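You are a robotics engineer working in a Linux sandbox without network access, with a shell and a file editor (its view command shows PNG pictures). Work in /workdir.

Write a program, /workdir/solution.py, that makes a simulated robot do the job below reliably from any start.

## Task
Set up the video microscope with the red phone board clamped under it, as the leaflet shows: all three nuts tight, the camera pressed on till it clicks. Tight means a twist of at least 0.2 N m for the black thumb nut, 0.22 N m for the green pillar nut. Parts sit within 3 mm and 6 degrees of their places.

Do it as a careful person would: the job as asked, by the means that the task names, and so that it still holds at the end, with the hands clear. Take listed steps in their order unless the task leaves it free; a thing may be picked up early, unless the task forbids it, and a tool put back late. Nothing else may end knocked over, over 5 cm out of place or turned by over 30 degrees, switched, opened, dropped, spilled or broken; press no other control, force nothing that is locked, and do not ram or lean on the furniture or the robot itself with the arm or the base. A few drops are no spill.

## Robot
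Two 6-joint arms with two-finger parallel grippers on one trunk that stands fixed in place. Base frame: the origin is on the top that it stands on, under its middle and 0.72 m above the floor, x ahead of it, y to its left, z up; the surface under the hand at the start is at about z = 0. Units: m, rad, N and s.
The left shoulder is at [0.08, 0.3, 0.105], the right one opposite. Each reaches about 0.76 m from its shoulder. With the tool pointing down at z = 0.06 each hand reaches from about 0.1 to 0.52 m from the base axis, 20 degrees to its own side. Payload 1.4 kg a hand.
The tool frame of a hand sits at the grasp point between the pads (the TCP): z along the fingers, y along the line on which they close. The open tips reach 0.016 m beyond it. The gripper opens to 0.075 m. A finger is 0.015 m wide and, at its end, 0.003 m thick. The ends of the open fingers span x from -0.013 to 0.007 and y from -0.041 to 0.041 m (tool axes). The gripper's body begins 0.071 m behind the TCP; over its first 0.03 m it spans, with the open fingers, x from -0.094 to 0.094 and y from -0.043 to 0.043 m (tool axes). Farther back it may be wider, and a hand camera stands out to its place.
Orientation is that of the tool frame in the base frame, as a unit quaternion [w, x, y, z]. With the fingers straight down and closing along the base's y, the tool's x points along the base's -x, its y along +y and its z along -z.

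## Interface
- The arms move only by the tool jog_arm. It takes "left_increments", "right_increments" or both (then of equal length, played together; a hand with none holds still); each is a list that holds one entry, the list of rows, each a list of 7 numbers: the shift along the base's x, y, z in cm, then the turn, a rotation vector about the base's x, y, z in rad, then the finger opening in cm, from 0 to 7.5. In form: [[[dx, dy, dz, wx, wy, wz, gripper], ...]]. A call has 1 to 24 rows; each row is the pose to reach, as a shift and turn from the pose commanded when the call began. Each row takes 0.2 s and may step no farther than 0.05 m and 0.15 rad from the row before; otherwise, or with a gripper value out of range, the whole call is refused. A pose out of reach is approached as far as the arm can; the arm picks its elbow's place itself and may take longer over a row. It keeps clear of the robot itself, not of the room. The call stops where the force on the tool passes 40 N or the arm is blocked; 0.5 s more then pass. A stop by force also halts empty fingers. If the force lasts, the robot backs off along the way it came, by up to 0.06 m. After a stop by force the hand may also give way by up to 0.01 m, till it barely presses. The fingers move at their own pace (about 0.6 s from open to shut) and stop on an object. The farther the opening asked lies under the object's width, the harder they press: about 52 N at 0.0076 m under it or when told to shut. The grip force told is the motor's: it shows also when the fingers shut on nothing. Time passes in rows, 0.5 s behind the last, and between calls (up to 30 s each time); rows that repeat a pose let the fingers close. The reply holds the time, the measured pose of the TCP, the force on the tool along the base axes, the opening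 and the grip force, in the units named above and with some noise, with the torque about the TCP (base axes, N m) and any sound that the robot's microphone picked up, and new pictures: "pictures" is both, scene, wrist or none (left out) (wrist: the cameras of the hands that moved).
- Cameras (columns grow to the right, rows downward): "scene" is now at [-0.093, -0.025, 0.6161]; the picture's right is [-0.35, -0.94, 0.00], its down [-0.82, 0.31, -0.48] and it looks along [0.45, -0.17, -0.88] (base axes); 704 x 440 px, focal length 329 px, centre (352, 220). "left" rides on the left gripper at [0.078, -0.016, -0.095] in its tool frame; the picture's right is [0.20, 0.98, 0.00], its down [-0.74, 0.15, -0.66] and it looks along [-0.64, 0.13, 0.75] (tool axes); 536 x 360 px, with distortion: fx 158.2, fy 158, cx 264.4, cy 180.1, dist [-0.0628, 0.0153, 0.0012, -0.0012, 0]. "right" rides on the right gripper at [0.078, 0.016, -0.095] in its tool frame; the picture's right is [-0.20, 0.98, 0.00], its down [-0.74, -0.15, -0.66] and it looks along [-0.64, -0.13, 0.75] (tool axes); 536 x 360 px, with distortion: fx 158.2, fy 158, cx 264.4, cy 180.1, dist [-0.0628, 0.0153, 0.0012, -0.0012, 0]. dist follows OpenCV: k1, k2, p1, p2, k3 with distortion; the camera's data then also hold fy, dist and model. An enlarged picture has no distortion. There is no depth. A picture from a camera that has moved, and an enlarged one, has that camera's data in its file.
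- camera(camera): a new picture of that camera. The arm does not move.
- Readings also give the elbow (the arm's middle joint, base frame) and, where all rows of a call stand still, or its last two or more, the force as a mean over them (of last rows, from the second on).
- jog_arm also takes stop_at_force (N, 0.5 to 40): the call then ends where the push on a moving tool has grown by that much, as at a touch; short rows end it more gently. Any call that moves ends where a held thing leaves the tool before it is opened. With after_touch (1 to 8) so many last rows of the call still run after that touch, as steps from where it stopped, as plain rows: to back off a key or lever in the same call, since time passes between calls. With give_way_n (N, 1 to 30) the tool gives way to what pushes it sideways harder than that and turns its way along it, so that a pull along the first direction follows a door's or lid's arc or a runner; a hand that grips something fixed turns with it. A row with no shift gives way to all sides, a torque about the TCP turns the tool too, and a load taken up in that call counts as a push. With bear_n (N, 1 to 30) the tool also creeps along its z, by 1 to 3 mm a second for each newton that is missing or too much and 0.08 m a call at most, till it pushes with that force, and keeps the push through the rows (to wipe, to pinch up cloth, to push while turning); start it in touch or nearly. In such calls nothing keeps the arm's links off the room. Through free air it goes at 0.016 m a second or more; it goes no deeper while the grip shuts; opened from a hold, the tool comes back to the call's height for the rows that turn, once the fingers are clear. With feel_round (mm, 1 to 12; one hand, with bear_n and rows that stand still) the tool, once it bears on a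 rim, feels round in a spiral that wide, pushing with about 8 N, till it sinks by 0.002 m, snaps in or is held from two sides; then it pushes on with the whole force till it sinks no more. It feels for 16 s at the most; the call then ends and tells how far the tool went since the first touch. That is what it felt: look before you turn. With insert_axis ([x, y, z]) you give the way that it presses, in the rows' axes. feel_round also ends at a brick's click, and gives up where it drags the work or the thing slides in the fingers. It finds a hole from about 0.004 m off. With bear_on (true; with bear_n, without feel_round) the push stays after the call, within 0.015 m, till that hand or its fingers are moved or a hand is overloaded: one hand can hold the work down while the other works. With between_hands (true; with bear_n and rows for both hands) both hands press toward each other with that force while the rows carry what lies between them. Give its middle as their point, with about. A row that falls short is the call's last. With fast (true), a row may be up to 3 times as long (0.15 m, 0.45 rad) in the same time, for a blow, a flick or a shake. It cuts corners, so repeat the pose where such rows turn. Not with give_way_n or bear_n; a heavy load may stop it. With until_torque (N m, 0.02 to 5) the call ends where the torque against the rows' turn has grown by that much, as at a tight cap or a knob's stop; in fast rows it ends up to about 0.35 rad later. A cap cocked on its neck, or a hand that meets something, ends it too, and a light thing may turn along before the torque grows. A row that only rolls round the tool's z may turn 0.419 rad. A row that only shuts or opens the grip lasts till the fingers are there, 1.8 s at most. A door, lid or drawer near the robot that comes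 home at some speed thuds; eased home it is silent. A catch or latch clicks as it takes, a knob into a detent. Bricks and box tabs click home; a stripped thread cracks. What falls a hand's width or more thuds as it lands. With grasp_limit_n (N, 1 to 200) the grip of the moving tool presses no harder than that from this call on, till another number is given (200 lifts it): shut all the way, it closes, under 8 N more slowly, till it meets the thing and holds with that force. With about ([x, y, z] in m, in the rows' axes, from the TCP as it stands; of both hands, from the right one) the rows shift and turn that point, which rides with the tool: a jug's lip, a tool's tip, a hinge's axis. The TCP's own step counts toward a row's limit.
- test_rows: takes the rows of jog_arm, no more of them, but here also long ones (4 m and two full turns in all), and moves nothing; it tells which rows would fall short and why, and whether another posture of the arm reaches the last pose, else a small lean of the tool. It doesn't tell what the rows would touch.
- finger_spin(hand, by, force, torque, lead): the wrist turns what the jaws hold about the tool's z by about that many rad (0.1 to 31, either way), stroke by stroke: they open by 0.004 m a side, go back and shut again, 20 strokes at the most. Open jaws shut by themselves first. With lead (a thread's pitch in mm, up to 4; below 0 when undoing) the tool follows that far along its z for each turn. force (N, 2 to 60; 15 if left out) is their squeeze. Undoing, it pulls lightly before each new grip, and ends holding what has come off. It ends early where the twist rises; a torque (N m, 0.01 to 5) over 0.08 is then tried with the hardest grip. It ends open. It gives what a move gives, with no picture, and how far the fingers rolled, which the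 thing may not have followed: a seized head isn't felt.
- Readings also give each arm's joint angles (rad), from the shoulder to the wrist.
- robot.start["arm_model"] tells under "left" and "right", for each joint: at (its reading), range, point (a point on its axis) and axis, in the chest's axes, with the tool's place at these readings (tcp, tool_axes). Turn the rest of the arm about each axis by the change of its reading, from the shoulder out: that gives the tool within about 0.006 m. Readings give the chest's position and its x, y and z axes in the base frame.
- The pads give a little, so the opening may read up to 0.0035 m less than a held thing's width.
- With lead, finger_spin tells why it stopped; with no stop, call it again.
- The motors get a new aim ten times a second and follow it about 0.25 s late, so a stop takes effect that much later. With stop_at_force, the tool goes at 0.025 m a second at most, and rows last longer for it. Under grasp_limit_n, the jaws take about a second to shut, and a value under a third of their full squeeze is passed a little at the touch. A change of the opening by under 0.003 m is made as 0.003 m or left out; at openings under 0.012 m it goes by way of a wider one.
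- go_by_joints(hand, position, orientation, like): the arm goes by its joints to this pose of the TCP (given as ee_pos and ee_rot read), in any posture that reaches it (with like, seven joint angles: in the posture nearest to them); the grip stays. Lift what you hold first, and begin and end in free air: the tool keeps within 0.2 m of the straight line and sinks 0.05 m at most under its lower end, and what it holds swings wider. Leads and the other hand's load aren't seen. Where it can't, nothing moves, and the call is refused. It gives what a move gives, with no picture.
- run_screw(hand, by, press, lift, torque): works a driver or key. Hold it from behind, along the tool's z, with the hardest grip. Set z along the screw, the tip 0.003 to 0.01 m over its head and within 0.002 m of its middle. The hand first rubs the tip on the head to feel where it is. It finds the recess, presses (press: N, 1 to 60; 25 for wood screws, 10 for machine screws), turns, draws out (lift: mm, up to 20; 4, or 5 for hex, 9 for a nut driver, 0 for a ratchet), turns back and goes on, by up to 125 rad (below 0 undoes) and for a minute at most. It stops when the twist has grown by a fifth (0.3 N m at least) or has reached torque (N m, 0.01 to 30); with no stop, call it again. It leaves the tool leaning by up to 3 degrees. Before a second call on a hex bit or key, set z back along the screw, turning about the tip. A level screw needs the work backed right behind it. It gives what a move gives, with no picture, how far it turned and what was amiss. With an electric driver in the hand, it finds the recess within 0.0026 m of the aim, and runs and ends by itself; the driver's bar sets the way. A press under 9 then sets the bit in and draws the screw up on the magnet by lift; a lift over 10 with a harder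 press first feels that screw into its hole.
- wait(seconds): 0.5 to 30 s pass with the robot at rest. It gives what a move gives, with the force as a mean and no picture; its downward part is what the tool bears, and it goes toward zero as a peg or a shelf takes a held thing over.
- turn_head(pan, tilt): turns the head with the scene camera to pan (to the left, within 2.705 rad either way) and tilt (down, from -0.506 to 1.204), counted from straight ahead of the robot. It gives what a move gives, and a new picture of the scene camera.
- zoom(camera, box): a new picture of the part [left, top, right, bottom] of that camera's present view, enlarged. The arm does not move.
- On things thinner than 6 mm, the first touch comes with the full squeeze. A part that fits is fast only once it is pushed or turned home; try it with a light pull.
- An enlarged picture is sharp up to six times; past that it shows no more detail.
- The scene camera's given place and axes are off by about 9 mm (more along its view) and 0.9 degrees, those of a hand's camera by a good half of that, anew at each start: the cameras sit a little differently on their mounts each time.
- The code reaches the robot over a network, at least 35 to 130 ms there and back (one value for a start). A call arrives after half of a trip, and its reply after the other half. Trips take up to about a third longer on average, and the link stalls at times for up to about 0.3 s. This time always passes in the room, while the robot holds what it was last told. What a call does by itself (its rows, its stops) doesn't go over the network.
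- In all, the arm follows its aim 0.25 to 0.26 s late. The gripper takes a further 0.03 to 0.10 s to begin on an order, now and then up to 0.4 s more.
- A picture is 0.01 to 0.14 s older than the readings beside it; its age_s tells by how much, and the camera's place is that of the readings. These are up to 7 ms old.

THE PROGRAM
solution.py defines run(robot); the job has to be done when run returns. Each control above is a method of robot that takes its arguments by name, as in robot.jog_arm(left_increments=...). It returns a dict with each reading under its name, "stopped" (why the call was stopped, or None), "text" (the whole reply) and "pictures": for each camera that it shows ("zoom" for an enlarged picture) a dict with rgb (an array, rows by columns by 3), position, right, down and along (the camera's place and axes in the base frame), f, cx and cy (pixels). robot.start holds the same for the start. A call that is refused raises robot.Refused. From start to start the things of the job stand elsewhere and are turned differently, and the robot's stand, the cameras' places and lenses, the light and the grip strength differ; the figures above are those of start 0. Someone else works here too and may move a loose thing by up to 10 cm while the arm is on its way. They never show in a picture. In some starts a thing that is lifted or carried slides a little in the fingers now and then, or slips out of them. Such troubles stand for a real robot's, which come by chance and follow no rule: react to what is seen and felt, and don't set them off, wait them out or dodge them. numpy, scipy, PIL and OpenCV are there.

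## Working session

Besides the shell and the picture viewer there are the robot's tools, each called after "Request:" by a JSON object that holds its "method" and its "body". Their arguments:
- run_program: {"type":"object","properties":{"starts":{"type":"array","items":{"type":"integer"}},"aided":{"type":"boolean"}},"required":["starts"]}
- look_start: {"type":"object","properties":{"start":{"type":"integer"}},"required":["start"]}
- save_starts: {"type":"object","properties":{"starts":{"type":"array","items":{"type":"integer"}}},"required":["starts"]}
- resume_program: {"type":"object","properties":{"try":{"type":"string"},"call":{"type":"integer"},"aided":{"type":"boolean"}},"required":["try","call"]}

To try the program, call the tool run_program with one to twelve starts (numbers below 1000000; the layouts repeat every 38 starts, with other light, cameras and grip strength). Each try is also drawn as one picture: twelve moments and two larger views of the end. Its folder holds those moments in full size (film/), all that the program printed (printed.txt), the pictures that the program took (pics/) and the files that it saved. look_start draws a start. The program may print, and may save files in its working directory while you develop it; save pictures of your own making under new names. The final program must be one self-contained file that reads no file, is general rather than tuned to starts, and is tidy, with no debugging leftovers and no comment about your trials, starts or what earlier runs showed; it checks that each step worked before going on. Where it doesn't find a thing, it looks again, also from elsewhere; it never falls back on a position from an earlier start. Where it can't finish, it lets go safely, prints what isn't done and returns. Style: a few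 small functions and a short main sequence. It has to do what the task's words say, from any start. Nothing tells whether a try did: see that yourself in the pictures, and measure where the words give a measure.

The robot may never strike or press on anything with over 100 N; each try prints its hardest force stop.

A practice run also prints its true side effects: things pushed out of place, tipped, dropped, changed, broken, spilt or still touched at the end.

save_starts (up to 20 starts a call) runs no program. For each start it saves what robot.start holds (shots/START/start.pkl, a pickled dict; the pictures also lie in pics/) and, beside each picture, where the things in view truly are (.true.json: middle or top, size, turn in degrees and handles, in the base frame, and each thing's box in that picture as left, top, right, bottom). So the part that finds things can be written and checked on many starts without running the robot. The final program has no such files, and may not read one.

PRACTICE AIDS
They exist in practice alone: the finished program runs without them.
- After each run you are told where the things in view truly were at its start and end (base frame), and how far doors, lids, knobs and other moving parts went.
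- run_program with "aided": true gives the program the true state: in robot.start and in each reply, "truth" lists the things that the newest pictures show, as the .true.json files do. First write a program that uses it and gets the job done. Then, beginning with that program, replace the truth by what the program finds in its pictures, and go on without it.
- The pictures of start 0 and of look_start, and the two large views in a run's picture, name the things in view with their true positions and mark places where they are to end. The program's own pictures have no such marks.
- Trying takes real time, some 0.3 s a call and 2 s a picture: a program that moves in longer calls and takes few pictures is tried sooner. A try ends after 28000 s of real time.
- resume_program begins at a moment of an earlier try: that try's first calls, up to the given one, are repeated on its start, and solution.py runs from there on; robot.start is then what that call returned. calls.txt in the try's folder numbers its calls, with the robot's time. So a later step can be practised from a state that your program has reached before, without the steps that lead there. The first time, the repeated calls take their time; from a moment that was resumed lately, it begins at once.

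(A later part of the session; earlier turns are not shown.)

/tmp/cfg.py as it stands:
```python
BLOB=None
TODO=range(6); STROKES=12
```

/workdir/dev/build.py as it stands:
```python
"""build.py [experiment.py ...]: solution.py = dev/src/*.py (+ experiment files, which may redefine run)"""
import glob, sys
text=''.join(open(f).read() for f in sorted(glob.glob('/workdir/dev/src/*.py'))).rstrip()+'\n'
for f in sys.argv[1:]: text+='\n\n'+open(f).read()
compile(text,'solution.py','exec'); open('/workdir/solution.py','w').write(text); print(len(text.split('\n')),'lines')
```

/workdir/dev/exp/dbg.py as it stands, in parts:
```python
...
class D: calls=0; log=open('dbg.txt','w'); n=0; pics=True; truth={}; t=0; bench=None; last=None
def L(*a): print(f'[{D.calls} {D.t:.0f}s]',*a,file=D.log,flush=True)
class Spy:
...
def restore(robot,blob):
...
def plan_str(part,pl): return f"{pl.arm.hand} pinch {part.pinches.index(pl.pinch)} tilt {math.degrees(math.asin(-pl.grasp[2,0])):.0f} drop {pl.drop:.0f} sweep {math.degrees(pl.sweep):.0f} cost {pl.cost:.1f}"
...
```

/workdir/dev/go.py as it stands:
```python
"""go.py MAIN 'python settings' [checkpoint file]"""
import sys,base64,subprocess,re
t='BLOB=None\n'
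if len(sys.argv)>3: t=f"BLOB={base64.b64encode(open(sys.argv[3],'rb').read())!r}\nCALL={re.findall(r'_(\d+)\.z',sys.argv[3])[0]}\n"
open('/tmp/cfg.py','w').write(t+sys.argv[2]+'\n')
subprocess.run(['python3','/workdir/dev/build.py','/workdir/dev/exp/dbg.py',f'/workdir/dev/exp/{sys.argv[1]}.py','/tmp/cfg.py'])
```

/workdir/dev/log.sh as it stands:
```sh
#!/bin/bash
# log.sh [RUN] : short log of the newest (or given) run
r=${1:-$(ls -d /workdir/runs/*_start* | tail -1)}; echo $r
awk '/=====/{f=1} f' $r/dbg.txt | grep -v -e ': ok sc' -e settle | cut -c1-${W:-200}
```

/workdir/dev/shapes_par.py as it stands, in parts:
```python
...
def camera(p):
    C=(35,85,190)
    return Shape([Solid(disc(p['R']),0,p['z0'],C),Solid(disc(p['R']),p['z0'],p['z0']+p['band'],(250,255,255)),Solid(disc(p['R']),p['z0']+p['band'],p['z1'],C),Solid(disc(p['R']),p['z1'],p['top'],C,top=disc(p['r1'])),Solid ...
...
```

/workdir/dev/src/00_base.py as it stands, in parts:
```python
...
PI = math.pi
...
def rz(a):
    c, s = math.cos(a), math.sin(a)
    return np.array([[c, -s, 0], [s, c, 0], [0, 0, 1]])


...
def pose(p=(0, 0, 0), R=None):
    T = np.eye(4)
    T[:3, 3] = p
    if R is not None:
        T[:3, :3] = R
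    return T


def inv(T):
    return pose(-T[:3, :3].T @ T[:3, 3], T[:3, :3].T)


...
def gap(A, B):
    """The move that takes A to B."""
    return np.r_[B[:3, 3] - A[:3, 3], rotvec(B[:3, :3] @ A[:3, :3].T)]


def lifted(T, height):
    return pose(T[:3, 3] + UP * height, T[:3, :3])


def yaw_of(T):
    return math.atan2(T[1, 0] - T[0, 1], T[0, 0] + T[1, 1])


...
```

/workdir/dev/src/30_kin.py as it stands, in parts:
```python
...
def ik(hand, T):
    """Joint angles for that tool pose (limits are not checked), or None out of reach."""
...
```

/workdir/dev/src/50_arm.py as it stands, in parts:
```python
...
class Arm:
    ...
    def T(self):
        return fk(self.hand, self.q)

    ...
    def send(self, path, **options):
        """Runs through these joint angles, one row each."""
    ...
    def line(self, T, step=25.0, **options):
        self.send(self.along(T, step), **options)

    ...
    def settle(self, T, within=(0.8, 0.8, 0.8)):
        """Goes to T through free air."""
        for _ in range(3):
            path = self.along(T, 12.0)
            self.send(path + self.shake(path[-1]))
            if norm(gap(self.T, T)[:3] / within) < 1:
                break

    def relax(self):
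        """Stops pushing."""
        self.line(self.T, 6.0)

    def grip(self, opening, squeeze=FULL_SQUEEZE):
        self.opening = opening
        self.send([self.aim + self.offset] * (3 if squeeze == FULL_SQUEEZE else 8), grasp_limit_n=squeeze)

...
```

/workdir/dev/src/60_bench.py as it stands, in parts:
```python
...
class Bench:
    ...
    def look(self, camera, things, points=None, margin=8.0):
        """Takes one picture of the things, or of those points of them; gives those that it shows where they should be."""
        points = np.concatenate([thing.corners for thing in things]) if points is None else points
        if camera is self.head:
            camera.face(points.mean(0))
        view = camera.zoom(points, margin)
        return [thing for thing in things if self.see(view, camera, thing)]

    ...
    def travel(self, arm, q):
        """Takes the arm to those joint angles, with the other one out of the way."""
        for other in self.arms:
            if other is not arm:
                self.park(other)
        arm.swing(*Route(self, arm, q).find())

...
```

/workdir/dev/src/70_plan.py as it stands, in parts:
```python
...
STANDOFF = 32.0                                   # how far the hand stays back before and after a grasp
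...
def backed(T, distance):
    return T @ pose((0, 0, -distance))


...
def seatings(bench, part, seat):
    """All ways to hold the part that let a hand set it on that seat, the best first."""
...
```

```bash
cd /workdir && dev/log.sh
```

```text
/workdir/runs/027_start0
[54 96s] ===== teal cradle right pinch 0 tilt 10 drop 0 sweep 0 cost 1.5
[61 114s]   grip (0, 9) width 55.0 squeeze 5.0
[63 116s] in hand (0.0 0.0 1.0 | -0.2 -0.4 -0.1)
[76 141s]     lower: part-goal (-0.3 0.3 1.5 | 0.2 -0.1 -0.0) aim-tool (0.3 -0.2 -2.5 | -0.2 0.1 0.0) F [0.1 0.  0.3]
[76 141s] in hand (0.3 0.0 0.7 | -0.5 -0.3 -0.1)
[78 143s]   grip (64,) width 64.0 squeeze 0.0
[81 144s] RESULT teal cradle True (-0.0 -0.4 0.4 | -0.1 0.0 -0.3)
[82 144s] TRUE [0.277, -0.085, 0.02] [0.016, 0.023] -90.0
[82 144s] CHECKPOINT 1 82
[82 144s] ===== red phone board left pinch 0 tilt 30 drop 0 sweep 0 cost 1.4
[91 165s]   grip (0, 200) width 38.7 squeeze 52.2
[93 167s] in hand (0.3 -0.4 -0.2 | 0.0 0.6 -0.3)
[103 181s]     lower: part-goal (0.3 0.1 1.2 | 0.1 -0.0 -0.1) aim-tool (-0.3 -0.0 -4.1 | -0.1 0.0 0.1) F [ 0.5 -0.6  1.1]
[103 181s] in hand (-0.3 -0.4 0.7 | -0.2 0.3 -0.1)
[105 183s]   grip (48,) width 47.7 squeeze 0.0
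[108 185s] RESULT red phone board True (0.1 0.1 0.1 | 0.2 -0.5 -0.0)
[109 185s] TRUE [0.277, -0.086, 0.023] [0.021, 0.024] -90.0
[109 185s] CHECKPOINT 2 109
[109 185s] ===== left gold clamp left pinch 0 tilt 20 drop 0 sweep 0 cost 0.8
[116 201s]   grip (0, 200) width 19.1 squeeze 51.8
[118 203s] in hand (1.5 0.0 -0.4 | 0.0 -0.2 -0.1)
[129 220s]     lower: part-goal (-0.6 0.4 20.2 | 0.1 0.0 -0.2) aim-tool (0.6 -0.4 -2.3 | -0.1 -0.0 0.2) F [ 0.   0.4 -0.4]
[130 222s]     lower: part-goal (-0.3 -0.0 8.0 | 0.0 0.0 -0.2) aim-tool (0.3 0.0 -1.9 | -0.0 -0.0 0.2) F [-0.2  0.2  0.3]
[131 224s]     lower: part-goal (-0.2 0.2 0.5 | 0.1 0.0 -0.2) aim-tool (0.2 -0.2 -4.5 | -0.1 -0.0 0.2) F [0.1 0.2 3.6]
[131 224s] in hand (1.6 -0.1 -1.1 | 1.2 -1.4 -0.1)
[133 226s]   grip (28,) width 28.2 squeeze 0.1
[136 228s] RESULT left gold clamp True (-0.4 0.7 0.4 | 1.0 0.3 1.0)
[137 228s] TRUE [0.277, -0.019, 0.026] [0.022, 0.03] 90.0
[137 228s] CHECKPOINT 3 137
[137 228s] ===== right gold clamp left pinch 0 tilt 20 drop 0 sweep 0 cost 0.7
[143 239s]   grip (0, 200) width 19.1 squeeze 51.1
[145 241s] in hand (-0.5 0.0 0.3 | 0.1 -0.3 -0.3)
[157 259s]     lower: part-goal (-0.4 0.5 15.4 | 0.4 0.1 -0.1) aim-tool (0.3 -0.3 2.5 | -0.4 -0.1 0.1) F [ 0.6 -0.6 -0.4]
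[158 262s]     lower: part-goal (-0.9 -0.0 1.1 | 0.4 0.1 -0.0) aim-tool (0.8 0.1 0.3 | -0.4 -0.1 0.0) F [ 0.  -0.7  0.8]
[158 262s] in hand (-0.3 -0.0 -0.3 | 1.0 -0.2 -0.7)
[160 264s]   grip (28,) width 28.2 squeeze 0.1
[163 265s] RESULT right gold clamp True (-0.7 0.4 -0.0 | -0.5 0.9 0.2)
[164 265s] TRUE [0.276, -0.15, 0.026] [0.022, 0.03] -90.0
[164 265s] CHECKPOINT 4 164
[164 265s] ===== left thumb nut right pinch 0 tilt 0 drop 0 sweep 75 cost 0.9
[173 289s]   grip (0, 200) width 23.3 squeeze 52.4
[175 291s] in hand (-1.1 -0.0 1.2 | -0.1 -1.2 -0.1)
[186 305s]     lower: part-goal (-0.9 0.1 13.4 | -0.1 0.2 -0.0) aim-tool (0.8 -0.1 -3.5 | 0.1 -0.2 0.0) F [0.8 0.4 2.7]
[187 307s]     lower: part-goal (-1.0 0.4 12.9 | 0.3 -0.1 0.0) aim-tool (1.1 -0.3 -13.5 | -0.3 0.1 -0.0) F [0.8 3.  8.7]
[190 311s]     lower: part-goal (-0.4 0.7 9.6 | -0.0 0.1 0.1) aim-tool (0.1 -0.5 -2.2 | 0.0 -0.1 -0.1) F [ 0.3  0.6 -0.3]
[191 313s]     lower: part-goal (-0.0 1.1 5.6 | 0.3 0.0 0.1) aim-tool (-0.2 -0.8 -9.6 | -0.3 -0.0 -0.1) F [1.5 2.2 7.5]
[196 322s]     lower: part-goal (-0.1 0.5 6.2 | -0.2 0.4 0.0) aim-tool (0.0 -0.9 -6.1 | 0.2 -0.4 -0.0) F [1.9 2.9 5.2]
[200 328s]     lower: part-goal (0.1 0.8 6.0 | 0.1 -0.0 -0.2) aim-tool (0.2 -0.4 -5.3 | -0.1 0.0 0.2) F [2.  0.8 5.2]
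[203 333s]     lower: part-goal (-0.3 0.3 6.0 | -0.1 -0.1 0.2) aim-tool (-0.2 -0.4 -5.4 | 0.1 0.1 -0.2) F [-0.3  0.9  4. ]
[207 339s]     lower: part-goal (0.5 0.1 6.0 | 0.1 0.1 0.0) aim-tool (0.0 -0.4 -5.6 | -0.1 -0.1 -0.0) F [0.3 0.9 5.5]
[210 344s]     lower: part-goal (0.2 0.8 6.1 | -0.1 -0.2 -0.2) aim-tool (-0.3 -0.2 -5.6 | 0.1 0.2 0.2) F [0.1 0.8 4.2]
[213 348s]     lower: part-goal (-0.4 0.6 6.0 | 0.2 -0.1 0.0) aim-tool (0.1 -1.2 -5.3 | -0.2 0.1 -0.0) F [0.  0.6 3.8]
[216 352s]     lower: part-goal (0.6 0.6 6.1 | -0.0 -0.0 0.0) aim-tool (0.1 -0.3 -5.7 | 0.0 0.0 -0.0) F [0.7 0.4 2.7]
[219 356s]     lower: part-goal (-0.9 1.1 6.3 | 0.3 -0.2 -0.1) aim-tool (0.2 -0.7 -5.6 | -0.3 0.2 0.1) F [0.4 1.  4.3]
[223 363s]     lower: part-goal (-0.2 0.5 6.0 | 0.1 -0.0 0.1) aim-tool (0.6 -1.2 -5.2 | -0.1 0.0 -0.1) F [0.6 1.2 4.4]
[226 367s]     lower: part-goal (0.3 0.5 6.1 | -0.2 -0.2 -0.3) aim-tool (0.1 0.3 -5.7 | 0.2 0.2 0.3) F [0.4 1.  4.4]
[229 372s]     lower: part-goal (-0.1 0.3 6.2 | 0.1 -0.2 0.0) aim-tool (-0.6 -0.8 -5.6 | -0.1 0.2 -0.0) F [0.9 1.5 5.6]
[232 376s]     lower: part-goal (0.7 0.2 6.1 | 0.1 -0.1 0.0) aim-tool (0.3 -0.4 -5.4 | -0.1 0.1 -0.0) F [0.4 1.1 3.3]
[235 380s]     lower: part-goal (-0.6 1.4 6.1 | -0.0 -0.2 -0.1) aim-tool (0.1 -0.5 -5.4 | 0.0 0.2 0.1) F [0.2 1.1 4.8]
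[239 387s]     lower: part-goal (-0.1 0.2 6.1 | 0.0 -0.2 0.1) aim-tool (0.0 -1.2 -5.5 | -0.0 0.2 -0.1) F [0.  1.2 4.8]
[242 391s]     lower: part-goal (0.1 1.0 5.9 | -0.1 0.0 0.1) aim-tool (0.7 -0.3 -5.3 | 0.1 -0.0 -0.1) F [0.8 0.4 5.5]
[245 395s]     lower: part-goal (-0.5 0.2 6.2 | -0.0 -0.3 -0.0) aim-tool (-0.5 -0.2 -5.8 | 0.0 0.3 0.0) F [0.4 2.3 7.1]
[248 399s]     lower: part-goal (0.4 -0.1 6.0 | 0.2 -0.2 0.1) aim-tool (0.5 -0.6 -5.3 | -0.2 0.2 -0.1) F [0.7 0.9 5.2]
[251 404s]     lower: part-goal (-0.4 0.7 6.3 | 0.0 -0.1 0.1) aim-tool (0.4 0.5 -5.8 | -0.0 0.1 -0.1) F [0.9 1.  3.9]
[254 408s]     lower: part-goal (0.1 -0.1 6.2 | 0.0 -0.2 0.1) aim-tool (-0.8 -0.8 -5.4 | -0.0 0.2 -0.1) F [0.2 1.2 4. ]
[257 412s]     lower: part-goal (0.7 0.5 5.9 | 0.1 0.2 -0.1) aim-tool (0.5 -0.3 -5.2 | -0.1 -0.2 0.1) F [-0.4  0.4  3.8]
[260 416s]     lower: part-goal (-0.2 0.9 6.3 | -0.1 -0.4 -0.0) aim-tool (-0.7 -0.3 -5.8 | 0.1 0.4 0.0) F [0.2 0.7 3.9]
[264 423s]     lower: part-goal (0.4 -0.1 6.2 | 0.2 0.1 0.0) aim-tool (-0.2 -1.1 -5.5 | -0.2 -0.1 -0.0) F [0.8 1.1 5.5]
[265 423s] in hand (-0.8 0.0 0.8 | -0.6 -1.1 -0.7)
[266 426s] stroke 0 total 1.30 z 4.79 xy [-0.71 -0.05] torque [-0.18  0.    0.05] F [0.8 1.5 2.4] w 23.1
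[268 428s]   grip (34.2,) width 34.1 squeeze 0.0
[270 433s]    seen z 5.51
[272 440s] stroke 1 total 2.60 z 5.10 xy [-0.77  0.22] torque [-0.04  0.03  0.03] F [0.7 1.3 1.2] w 24.6
[277 452s] stroke 2 total 3.90 z 5.95 xy [-0.55  0.25] torque [-0.03  0.07  0.02] F [0.9 1.1 1.6] w 24.4
[282 462s] stroke 3 total 5.19 z 4.80 xy [-1.7  -0.74] torque [ 0.05 -0.02  0.03] F [-1.3 -1.3  0. ] w 23.1
[287 474s] stroke 4 total 6.49 z 5.27 xy [-0.7   0.23] torque [-0.04  0.02  0.06] F [0.5 0.6 2. ] w 24.6
[291 480s]    seen z 4.61
[293 486s] stroke 5 total 7.79 z 4.56 xy [-1.1   0.28] torque [-0.32 -0.03  0.01] F [0.4 0.9 1. ] w 24.2
[298 497s] stroke 6 total 9.09 z 3.02 xy [-1.68  0.84] torque [-0.19  0.12  0.03] F [0.9 1.3 0.9] w 23.3
[303 508s] stroke 7 total 10.39 z 2.14 xy [-0.96  0.35] torque [0.01 0.01 0.03] F [-1.9 -2.5 -0.5] w 24.6
[308 519s] stroke 8 total 11.69 z 1.26 xy [-1.1  -0.26] torque [-0.04 -0.02  0.  ] F [-1.3 -3.5 -0.3] w 24.4
[312 526s]    seen z 3.36
[314 532s] stroke 9 total 12.99 z 2.04 xy [-0.83 -0.01] torque [-0.1   0.16  0.02] F [1.8 1.6 0.4] w 23.3
[319 543s] stroke 10 total 14.29 z 2.00 xy [-2.16  0.69] torque [0.13 0.05 0.02] F [-1.3 -3.2 -0.6] w 24.6
[324 554s] stroke 11 total 15.59 z 1.95 xy [-1.   -0.01] torque [ 0.08  0.13 -0.01] F [ 0.2 -0.6  0.7] w 24.2
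[331 563s] RESULT left thumb nut True (0.6 0.5 3.2 | -1.3 1.6 0.3)
[332 563s] TRUE [0.278, -0.018, 0.042] [0.034, 0.049] -111.0
[332 563s] CHECKPOINT 5 332
[332 563s] ===== right thumb nut right pinch 0 tilt 30 drop 0 sweep 120 cost 0.9
[340 580s]   grip (0, 200) width 24.0 squeeze 51.6
[342 581s] in hand (-1.0 -0.0 1.8 | 0.1 1.2 -0.1)
[354 600s]     lower: part-goal (-1.3 -0.3 14.0 | -0.1 0.0 0.1) aim-tool (1.2 0.3 -4.1 | 0.1 -0.0 -0.1) F [ 0.5 -0.5  2.2]
[357 605s]     lower: part-goal (-0.7 0.6 11.9 | 0.0 -0.1 0.0) aim-tool (0.6 -0.4 -3.4 | -0.0 0.1 -0.0) F [ 0.2 -0.3  0.7]
[358 606s]     lower: part-goal (0.0 1.0 5.6 | 0.1 -0.2 0.0) aim-tool (-0.2 -0.8 -7.7 | -0.1 0.2 -0.0) F [ 0.  -0.4  5.6]
[361 611s]     lower: part-goal (0.7 -0.2 5.7 | 0.0 -0.5 0.2) aim-tool (-0.5 -0.2 -5.7 | -0.0 0.5 -0.2) F [1.3 1.1 5. ]
[364 615s]     lower: part-goal (0.4 0.3 5.8 | -0.1 -0.3 0.0) aim-tool (0.0 -0.0 -5.6 | 0.1 0.4 -0.0) F [-2.5 -1.5  3.5]
[369 624s]     lower: part-goal (0.5 0.2 5.9 | -0.2 -0.5 0.1) aim-tool (-0.9 -0.4 -5.6 | 0.2 0.5 -0.1) F [-0.2 -0.8  5.7]
[374 633s]     lower: part-goal (0.1 0.5 6.2 | -0.1 -0.0 0.3) aim-tool (0.4 -0.8 -5.8 | 0.1 0.0 -0.3) F [-0.1 -1.3  5. ]
[379 642s]     lower: part-goal (0.0 0.4 6.4 | -0.5 -0.0 0.2) aim-tool (-0.2 -0.0 -5.8 | 0.5 0.0 -0.2) F [ 0.8 -1.   6.2]
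[384 651s]     lower: part-goal (0.1 -0.1 6.3 | -0.1 -0.3 0.3) aim-tool (-0.4 -0.6 -5.4 | 0.1 0.3 -0.3) F [1.3 0.7 4.3]
[389 660s]     lower: part-goal (0.2 0.1 6.2 | -0.3 0.1 0.2) aim-tool (0.5 0.0 -5.5 | 0.3 -0.1 -0.2) F [ 0.8 -1.   5.7]
[394 669s]     lower: part-goal (0.4 0.2 6.4 | -0.2 -0.5 0.3) aim-tool (-1.0 0.0 -5.7 | 0.2 0.5 -0.3) F [1.6 0.1 3.7]
[399 678s]     lower: part-goal (-0.1 0.2 6.5 | 0.0 0.1 0.4) aim-tool (0.3 -0.9 -5.6 | -0.0 -0.1 -0.4) F [1.9 0.2 3.8]
[404 687s]     lower: part-goal (0.3 0.3 6.3 | -0.3 -0.2 0.3) aim-tool (-0.0 0.4 -5.4 | 0.3 0.2 -0.3) F [0.9 0.6 5.8]
[409 696s]     lower: part-goal (0.3 0.1 6.6 | -0.2 -0.3 0.2) aim-tool (-1.0 -0.7 -5.8 | 0.2 0.3 -0.2) F [-0.2 -1.   5.7]
[414 705s]     lower: part-goal (0.1 0.0 6.6 | -0.4 0.2 0.4) aim-tool (0.7 -0.4 -5.5 | 0.4 -0.2 -0.4) F [0.8 0.1 5.5]
[419 714s]     lower: part-goal (0.0 0.0 6.7 | -0.6 -0.2 0.3) aim-tool (-0.6 0.5 -5.7 | 0.6 0.2 -0.3) F [ 1.4 -1.   5.2]
[424 723s]     lower: part-goal (0.1 -0.1 6.8 | -0.2 0.0 0.6) aim-tool (-0.3 -1.1 -5.6 | 0.2 -0.0 -0.6) F [ 1.8 -0.4  5.3]
[429 732s]     lower: part-goal (0.1 0.1 6.7 | -0.3 0.1 0.3) aim-tool (0.7 0.4 -5.5 | 0.3 -0.1 -0.3) F [ 1.4 -0.5  3.5]
[434 741s]     lower: part-goal (0.0 0.5 6.7 | -0.2 -0.6 0.2) aim-tool (-0.9 -0.6 -5.6 | 0.2 0.6 -0.2) F [1.4 0.  5.2]
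[439 750s]     lower: part-goal (-0.1 0.3 6.8 | -0.1 0.1 0.3) aim-tool (0.8 -1.1 -5.6 | 0.1 -0.1 -0.3) F [2.2 0.3 3.5]
[444 759s]     lower: part-goal (0.1 0.1 7.0 | -0.5 -0.2 0.2) aim-tool (-0.1 0.8 -5.8 | 0.5 0.2 -0.2) F [ 0.7 -1.   5.1]
[449 768s]     lower: part-goal (0.4 -0.1 7.2 | -0.0 -0.7 0.2) aim-tool (-0.9 -0.8 -5.7 | 0.0 0.7 -0.2) F [2.  0.5 4.7]
[454 777s]     lower: part-goal (0.1 0.1 7.4 | -0.1 0.2 0.3) aim-tool (1.1 0.0 -5.7 | 0.1 -0.2 -0.3) F [0.8 1.8 3.2]
[459 786s]     lower: part-goal (0.2 0.1 7.1 | -0.3 -0.4 0.2) aim-tool (-1.0 0.5 -5.3 | 0.3 0.4 -0.2) F [1.  0.7 5. ]
[464 795s]     lower: part-goal (0.3 -0.1 7.7 | 0.1 -0.1 0.3) aim-tool (0.0 -1.2 -6.1 | -0.1 0.1 -0.3) F [2.7 0.3 4.5]
[465 795s] in hand (-1.5 -0.4 2.5 | 0.5 1.4 -0.1)
[466 800s] stroke 0 total 2.08 z 7.81 xy [-0.42  0.68] torque [-0.1   0.17 -0.02] F [-0.3 -0.6  1.5] w 23.1
[468 803s]   grip (34.2,) width 34.1 squeeze 0.0
[471 809s]    seen z 5.44
[473 816s] stroke 1 total 4.16 z 9.41 xy [0.49 0.16] torque [-0.29  0.02  0.03] F [-1.9 -0.9  5.6] w 24.6
[479 830s] stroke 2 total 6.24 z 10.75 xy [0.12 0.46] torque [ 0.01 -0.05 -0.09] F [-2.8 -0.5  1.9] w 24.2
[485 845s] stroke 3 total 8.33 z 12.44 xy [-0.07  0.92] torque [-0.09  0.06  0.02] F [ 0.5 -0.4  1.9] w 22.9
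[491 860s] stroke 4 total 10.41 z 14.42 xy [-0.21  1.04] torque [0.02 0.03 0.07] F [-0.8 -0.8  0.5] w 22.4
[496 868s] see#231 r right thumb nut: NO sc 0.16 n 121 moved (0.1 0.0 0.3 | -0.2 -0.1 0.0) sd (0.4 0.4 1.5 | 0.4 0.4 0.4) px/mm 4.2
[496 868s]    seen z 14.42
[498 874s] stroke 5 total 12.50 z 13.16 xy [1.41 1.36] torque [0.02 0.01 0.02] F [ 0.  -0.1  0.1] w 0.0
[504 889s] stroke 6 total 14.59 z 13.30 xy [1.45 1.39] torque [ 0.   -0.02  0.04] F [ 0.3 -0.9  0. ] w 0.0
[510 903s] stroke 7 total 16.69 z 12.99 xy [1.1 1.1] torque [ 0.07 -0.04 -0.01] F [ 1.  -0.7  0.7] w 0.0
[516 918s] stroke 8 total 18.78 z 13.09 xy [1.19 1.31] torque [ 0.02 -0.01  0.03] F [ 0.  -0.6  0. ] w 0.0
[521 926s] see#233 r right thumb nut: NO sc 0.21 n 124 moved (0.3 -0.3 -4.1 | -0.2 0.2 0.0) sd (0.4 0.4 1.5 | 0.4 0.4 0.4) px/mm 4.2
[521 926s]    seen z 13.08
[523 932s] stroke 9 total 20.88 z 13.08 xy [1.42 1.6 ] torque [0.02 0.03 0.03] F [ 0.3 -0.1  0.7] w 0.0
[529 951s] stroke 10 total 22.97 z 12.98 xy [1.5  0.96] torque [-0.01  0.02 -0.03] F [ 0.4 -0.6 -0.3] w 0.0
[535 966s] stroke 11 total 25.06 z 13.21 xy [1.06 1.16] torque [0.06 0.05 0.02] F [1.4 0.6 2. ] w 0.0
[543 977s] RESULT right thumb nut True (-0.1 0.3 4.1 | -1.1 0.8 -0.0)
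[544 977s] TRUE [0.277, -0.15, 0.042] [0.035, 0.05] 119.0
[544 977s] CHECKPOINT end 544
```

```bash
cd /workdir
cat > dev/exp/e28.py <<'E'
def run(robot):
    robot=Spy(robot); bench,stand,parts=restore(robot,BLOB); D.calls=CALL; L('=====')
    try:
      for part,top in ((parts[5],0.5),(parts[4],2.5)):
        seat=part.seat; part.seated=False
        plan=seatings(bench,part,seat)[0]; arm=plan.arm; L(plan_str(part,plan))
        goal=lifted(seat.T@plan.seat_turn,2); n=int(plan.sweep/0.14)+1
        at=lambda a: ik(arm.hand,goal@pose(R=rz(-a))@plan.grasp)
        angle=lambda: (yaw_of(goal)-yaw_of(arm.T@inv(plan.grasp))+1)%(2*PI)-1
        twist=lambda: arm.torque[2]+np.cross(arm.T[:3,3]-goal[:3,3],arm.force)[2]/1000
        arm.opening=plan.pinch.width+9
        bench.travel(arm,ik(arm.hand,backed(goal@plan.grasp,STANDOFF))); bench.look(arm.camera,[stand]); goal=lifted(seat.T@plan.seat_turn,2); arm.settle(goal@plan.grasp,2)
        for k in range(30):
            arm.grip(0)
            try: arm.send([at(a) for a in np.linspace(0,plan.sweep,n+1)[1:]],until_torque=0.08); stop=False
            except Stopped: stop=True
            L(f'stroke {k} angle {angle():.2f} twist {twist():.2f} F',arm.force,'off',gap(goal,arm.T@inv(plan.grasp))[:3],'w',round(arm.width,1))
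            if stop:
                a=angle()
                for j in range(60):
                    a+=0.015 if top<1 else 0.03
                    arm.send([at(a)]*3); L(f'   aim {a:.3f} angle {angle():.3f} twist {twist():.2f} w {arm.width:.1f}')
                    if twist()>top or a>plan.sweep+0.2 or j>5 and twist()<0.08: break
                if twist()>top or j==59: break
            a=angle(); arm.relax(); arm.grip(plan.pinch.width+9)
            arm.send([at(a) for a in np.linspace(a,0,n+1)[1:]])
        arm.relax(); arm.grip(plan.pinch.width+9); arm.line(backed(arm.aimed,STANDOFF),8)
        for t in bench.robot.camera(camera=plan.arm.hand).get('truth',[]):
            if 'black thumb' in t['name']: L('TRUE',t['centre'],t['foot_top_z'],t['yaw'])
    except Exception: L(traceback.format_exc())
E
python3 dev/go.py e28 '' runs/027_start0/ck_end_544.z
```

```text
1630 lines
```

Request:
{"method": "resume_program", "body": {"try": "027_start0", "call": 544, "aided": true}}

```text
start 0: the program ran to its end; ended at 1769 s after 506 calls; force stops 0; side effects: none; picture: runs/028_start0/film.png
truly, at the start (base frame, m): teal board cradle middle [0.459, -0.101, 0.004], turned -153.0 degrees; red phone board middle [0.354, 0.078, 0.01], turned -87.0 degrees; gold board clamp middle [0.449, 0.059, 0.004], turned -140.0 degrees; gold board clamp middle [0.407, 0.166, 0.004], turned -5.0 degrees; long black spacer middle [0.272, 0.127, 0.028], turned 99.0 degrees; short orange spacer middle [0.06, 0.132, 0.01], turned -96.0 degrees; white ring lamp middle [0.134, -0.095, 0.011], turned 176.0 degrees; grey focus arm middle [0.205, -0.234, 0.02], turned -90.0 degrees; black zoom lens middle [0.475, -0.346, 0.043], turned -148.0 degrees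; black monitor bracket middle [0.207, -0.359, 0.012], turned -4.0 degrees; thick silver washer middle [0.421, -0.223, 0.003], turned 121.0 degrees; small white monitor middle [0.532, 0.14, 0.043], turned -81.0 degrees; black thumb nut middle [0.202, 0.078, 0.008], turned -40.0 degrees; black thumb nut middle [0.11, 0.125, 0.008], turned 57.0 degrees; blue microscope camera middle [0.35, -0.321, 0.02], turned -67.0 degrees; red thumb nut middle [0.39, 0.345, 0.008], turned -90.0 degrees
truly, at the end (base frame, m): teal board cradle middle [0.277, -0.085, 0.02], turned -91.0 degrees; red phone board middle [0.278, -0.085, 0.023], turned -91.0 degrees; gold board clamp middle [0.278, -0.019, 0.026], turned 90.0 degrees; gold board clamp middle [0.276, -0.149, 0.026], turned -90.0 degrees; long black spacer middle [0.272, 0.127, 0.028], turned 99.0 degrees; short orange spacer middle [0.06, 0.132, 0.01], turned -96.0 degrees; white ring lamp middle [0.134, -0.095, 0.011], turned 176.0 degrees; grey focus arm middle [0.205, -0.234, 0.02], turned -90.0 degrees; thick silver washer middle [0.421, -0.223, 0.003], turned 121.0 degrees; small white monitor middle [0.532, 0.14, 0.043], turned -81.0 degrees; black thumb nut middle [0.277, -0.15, 0.038], turned -35.0 degrees; black thumb nut middle [0.278, -0.018, 0.038], turned -39.0 degrees; green pillar nut middle [0.217, -0.459, 0.008], turned 144.0 degrees; microscope base middle [0.302, -0.084, 0.099], turned -90.0 degrees; phone board rest middle [0.354, 0.078, 0.004], turned -87.0 degrees; monitor rest middle [0.532, 0.14, 0.009], turned -81.0 degrees
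```

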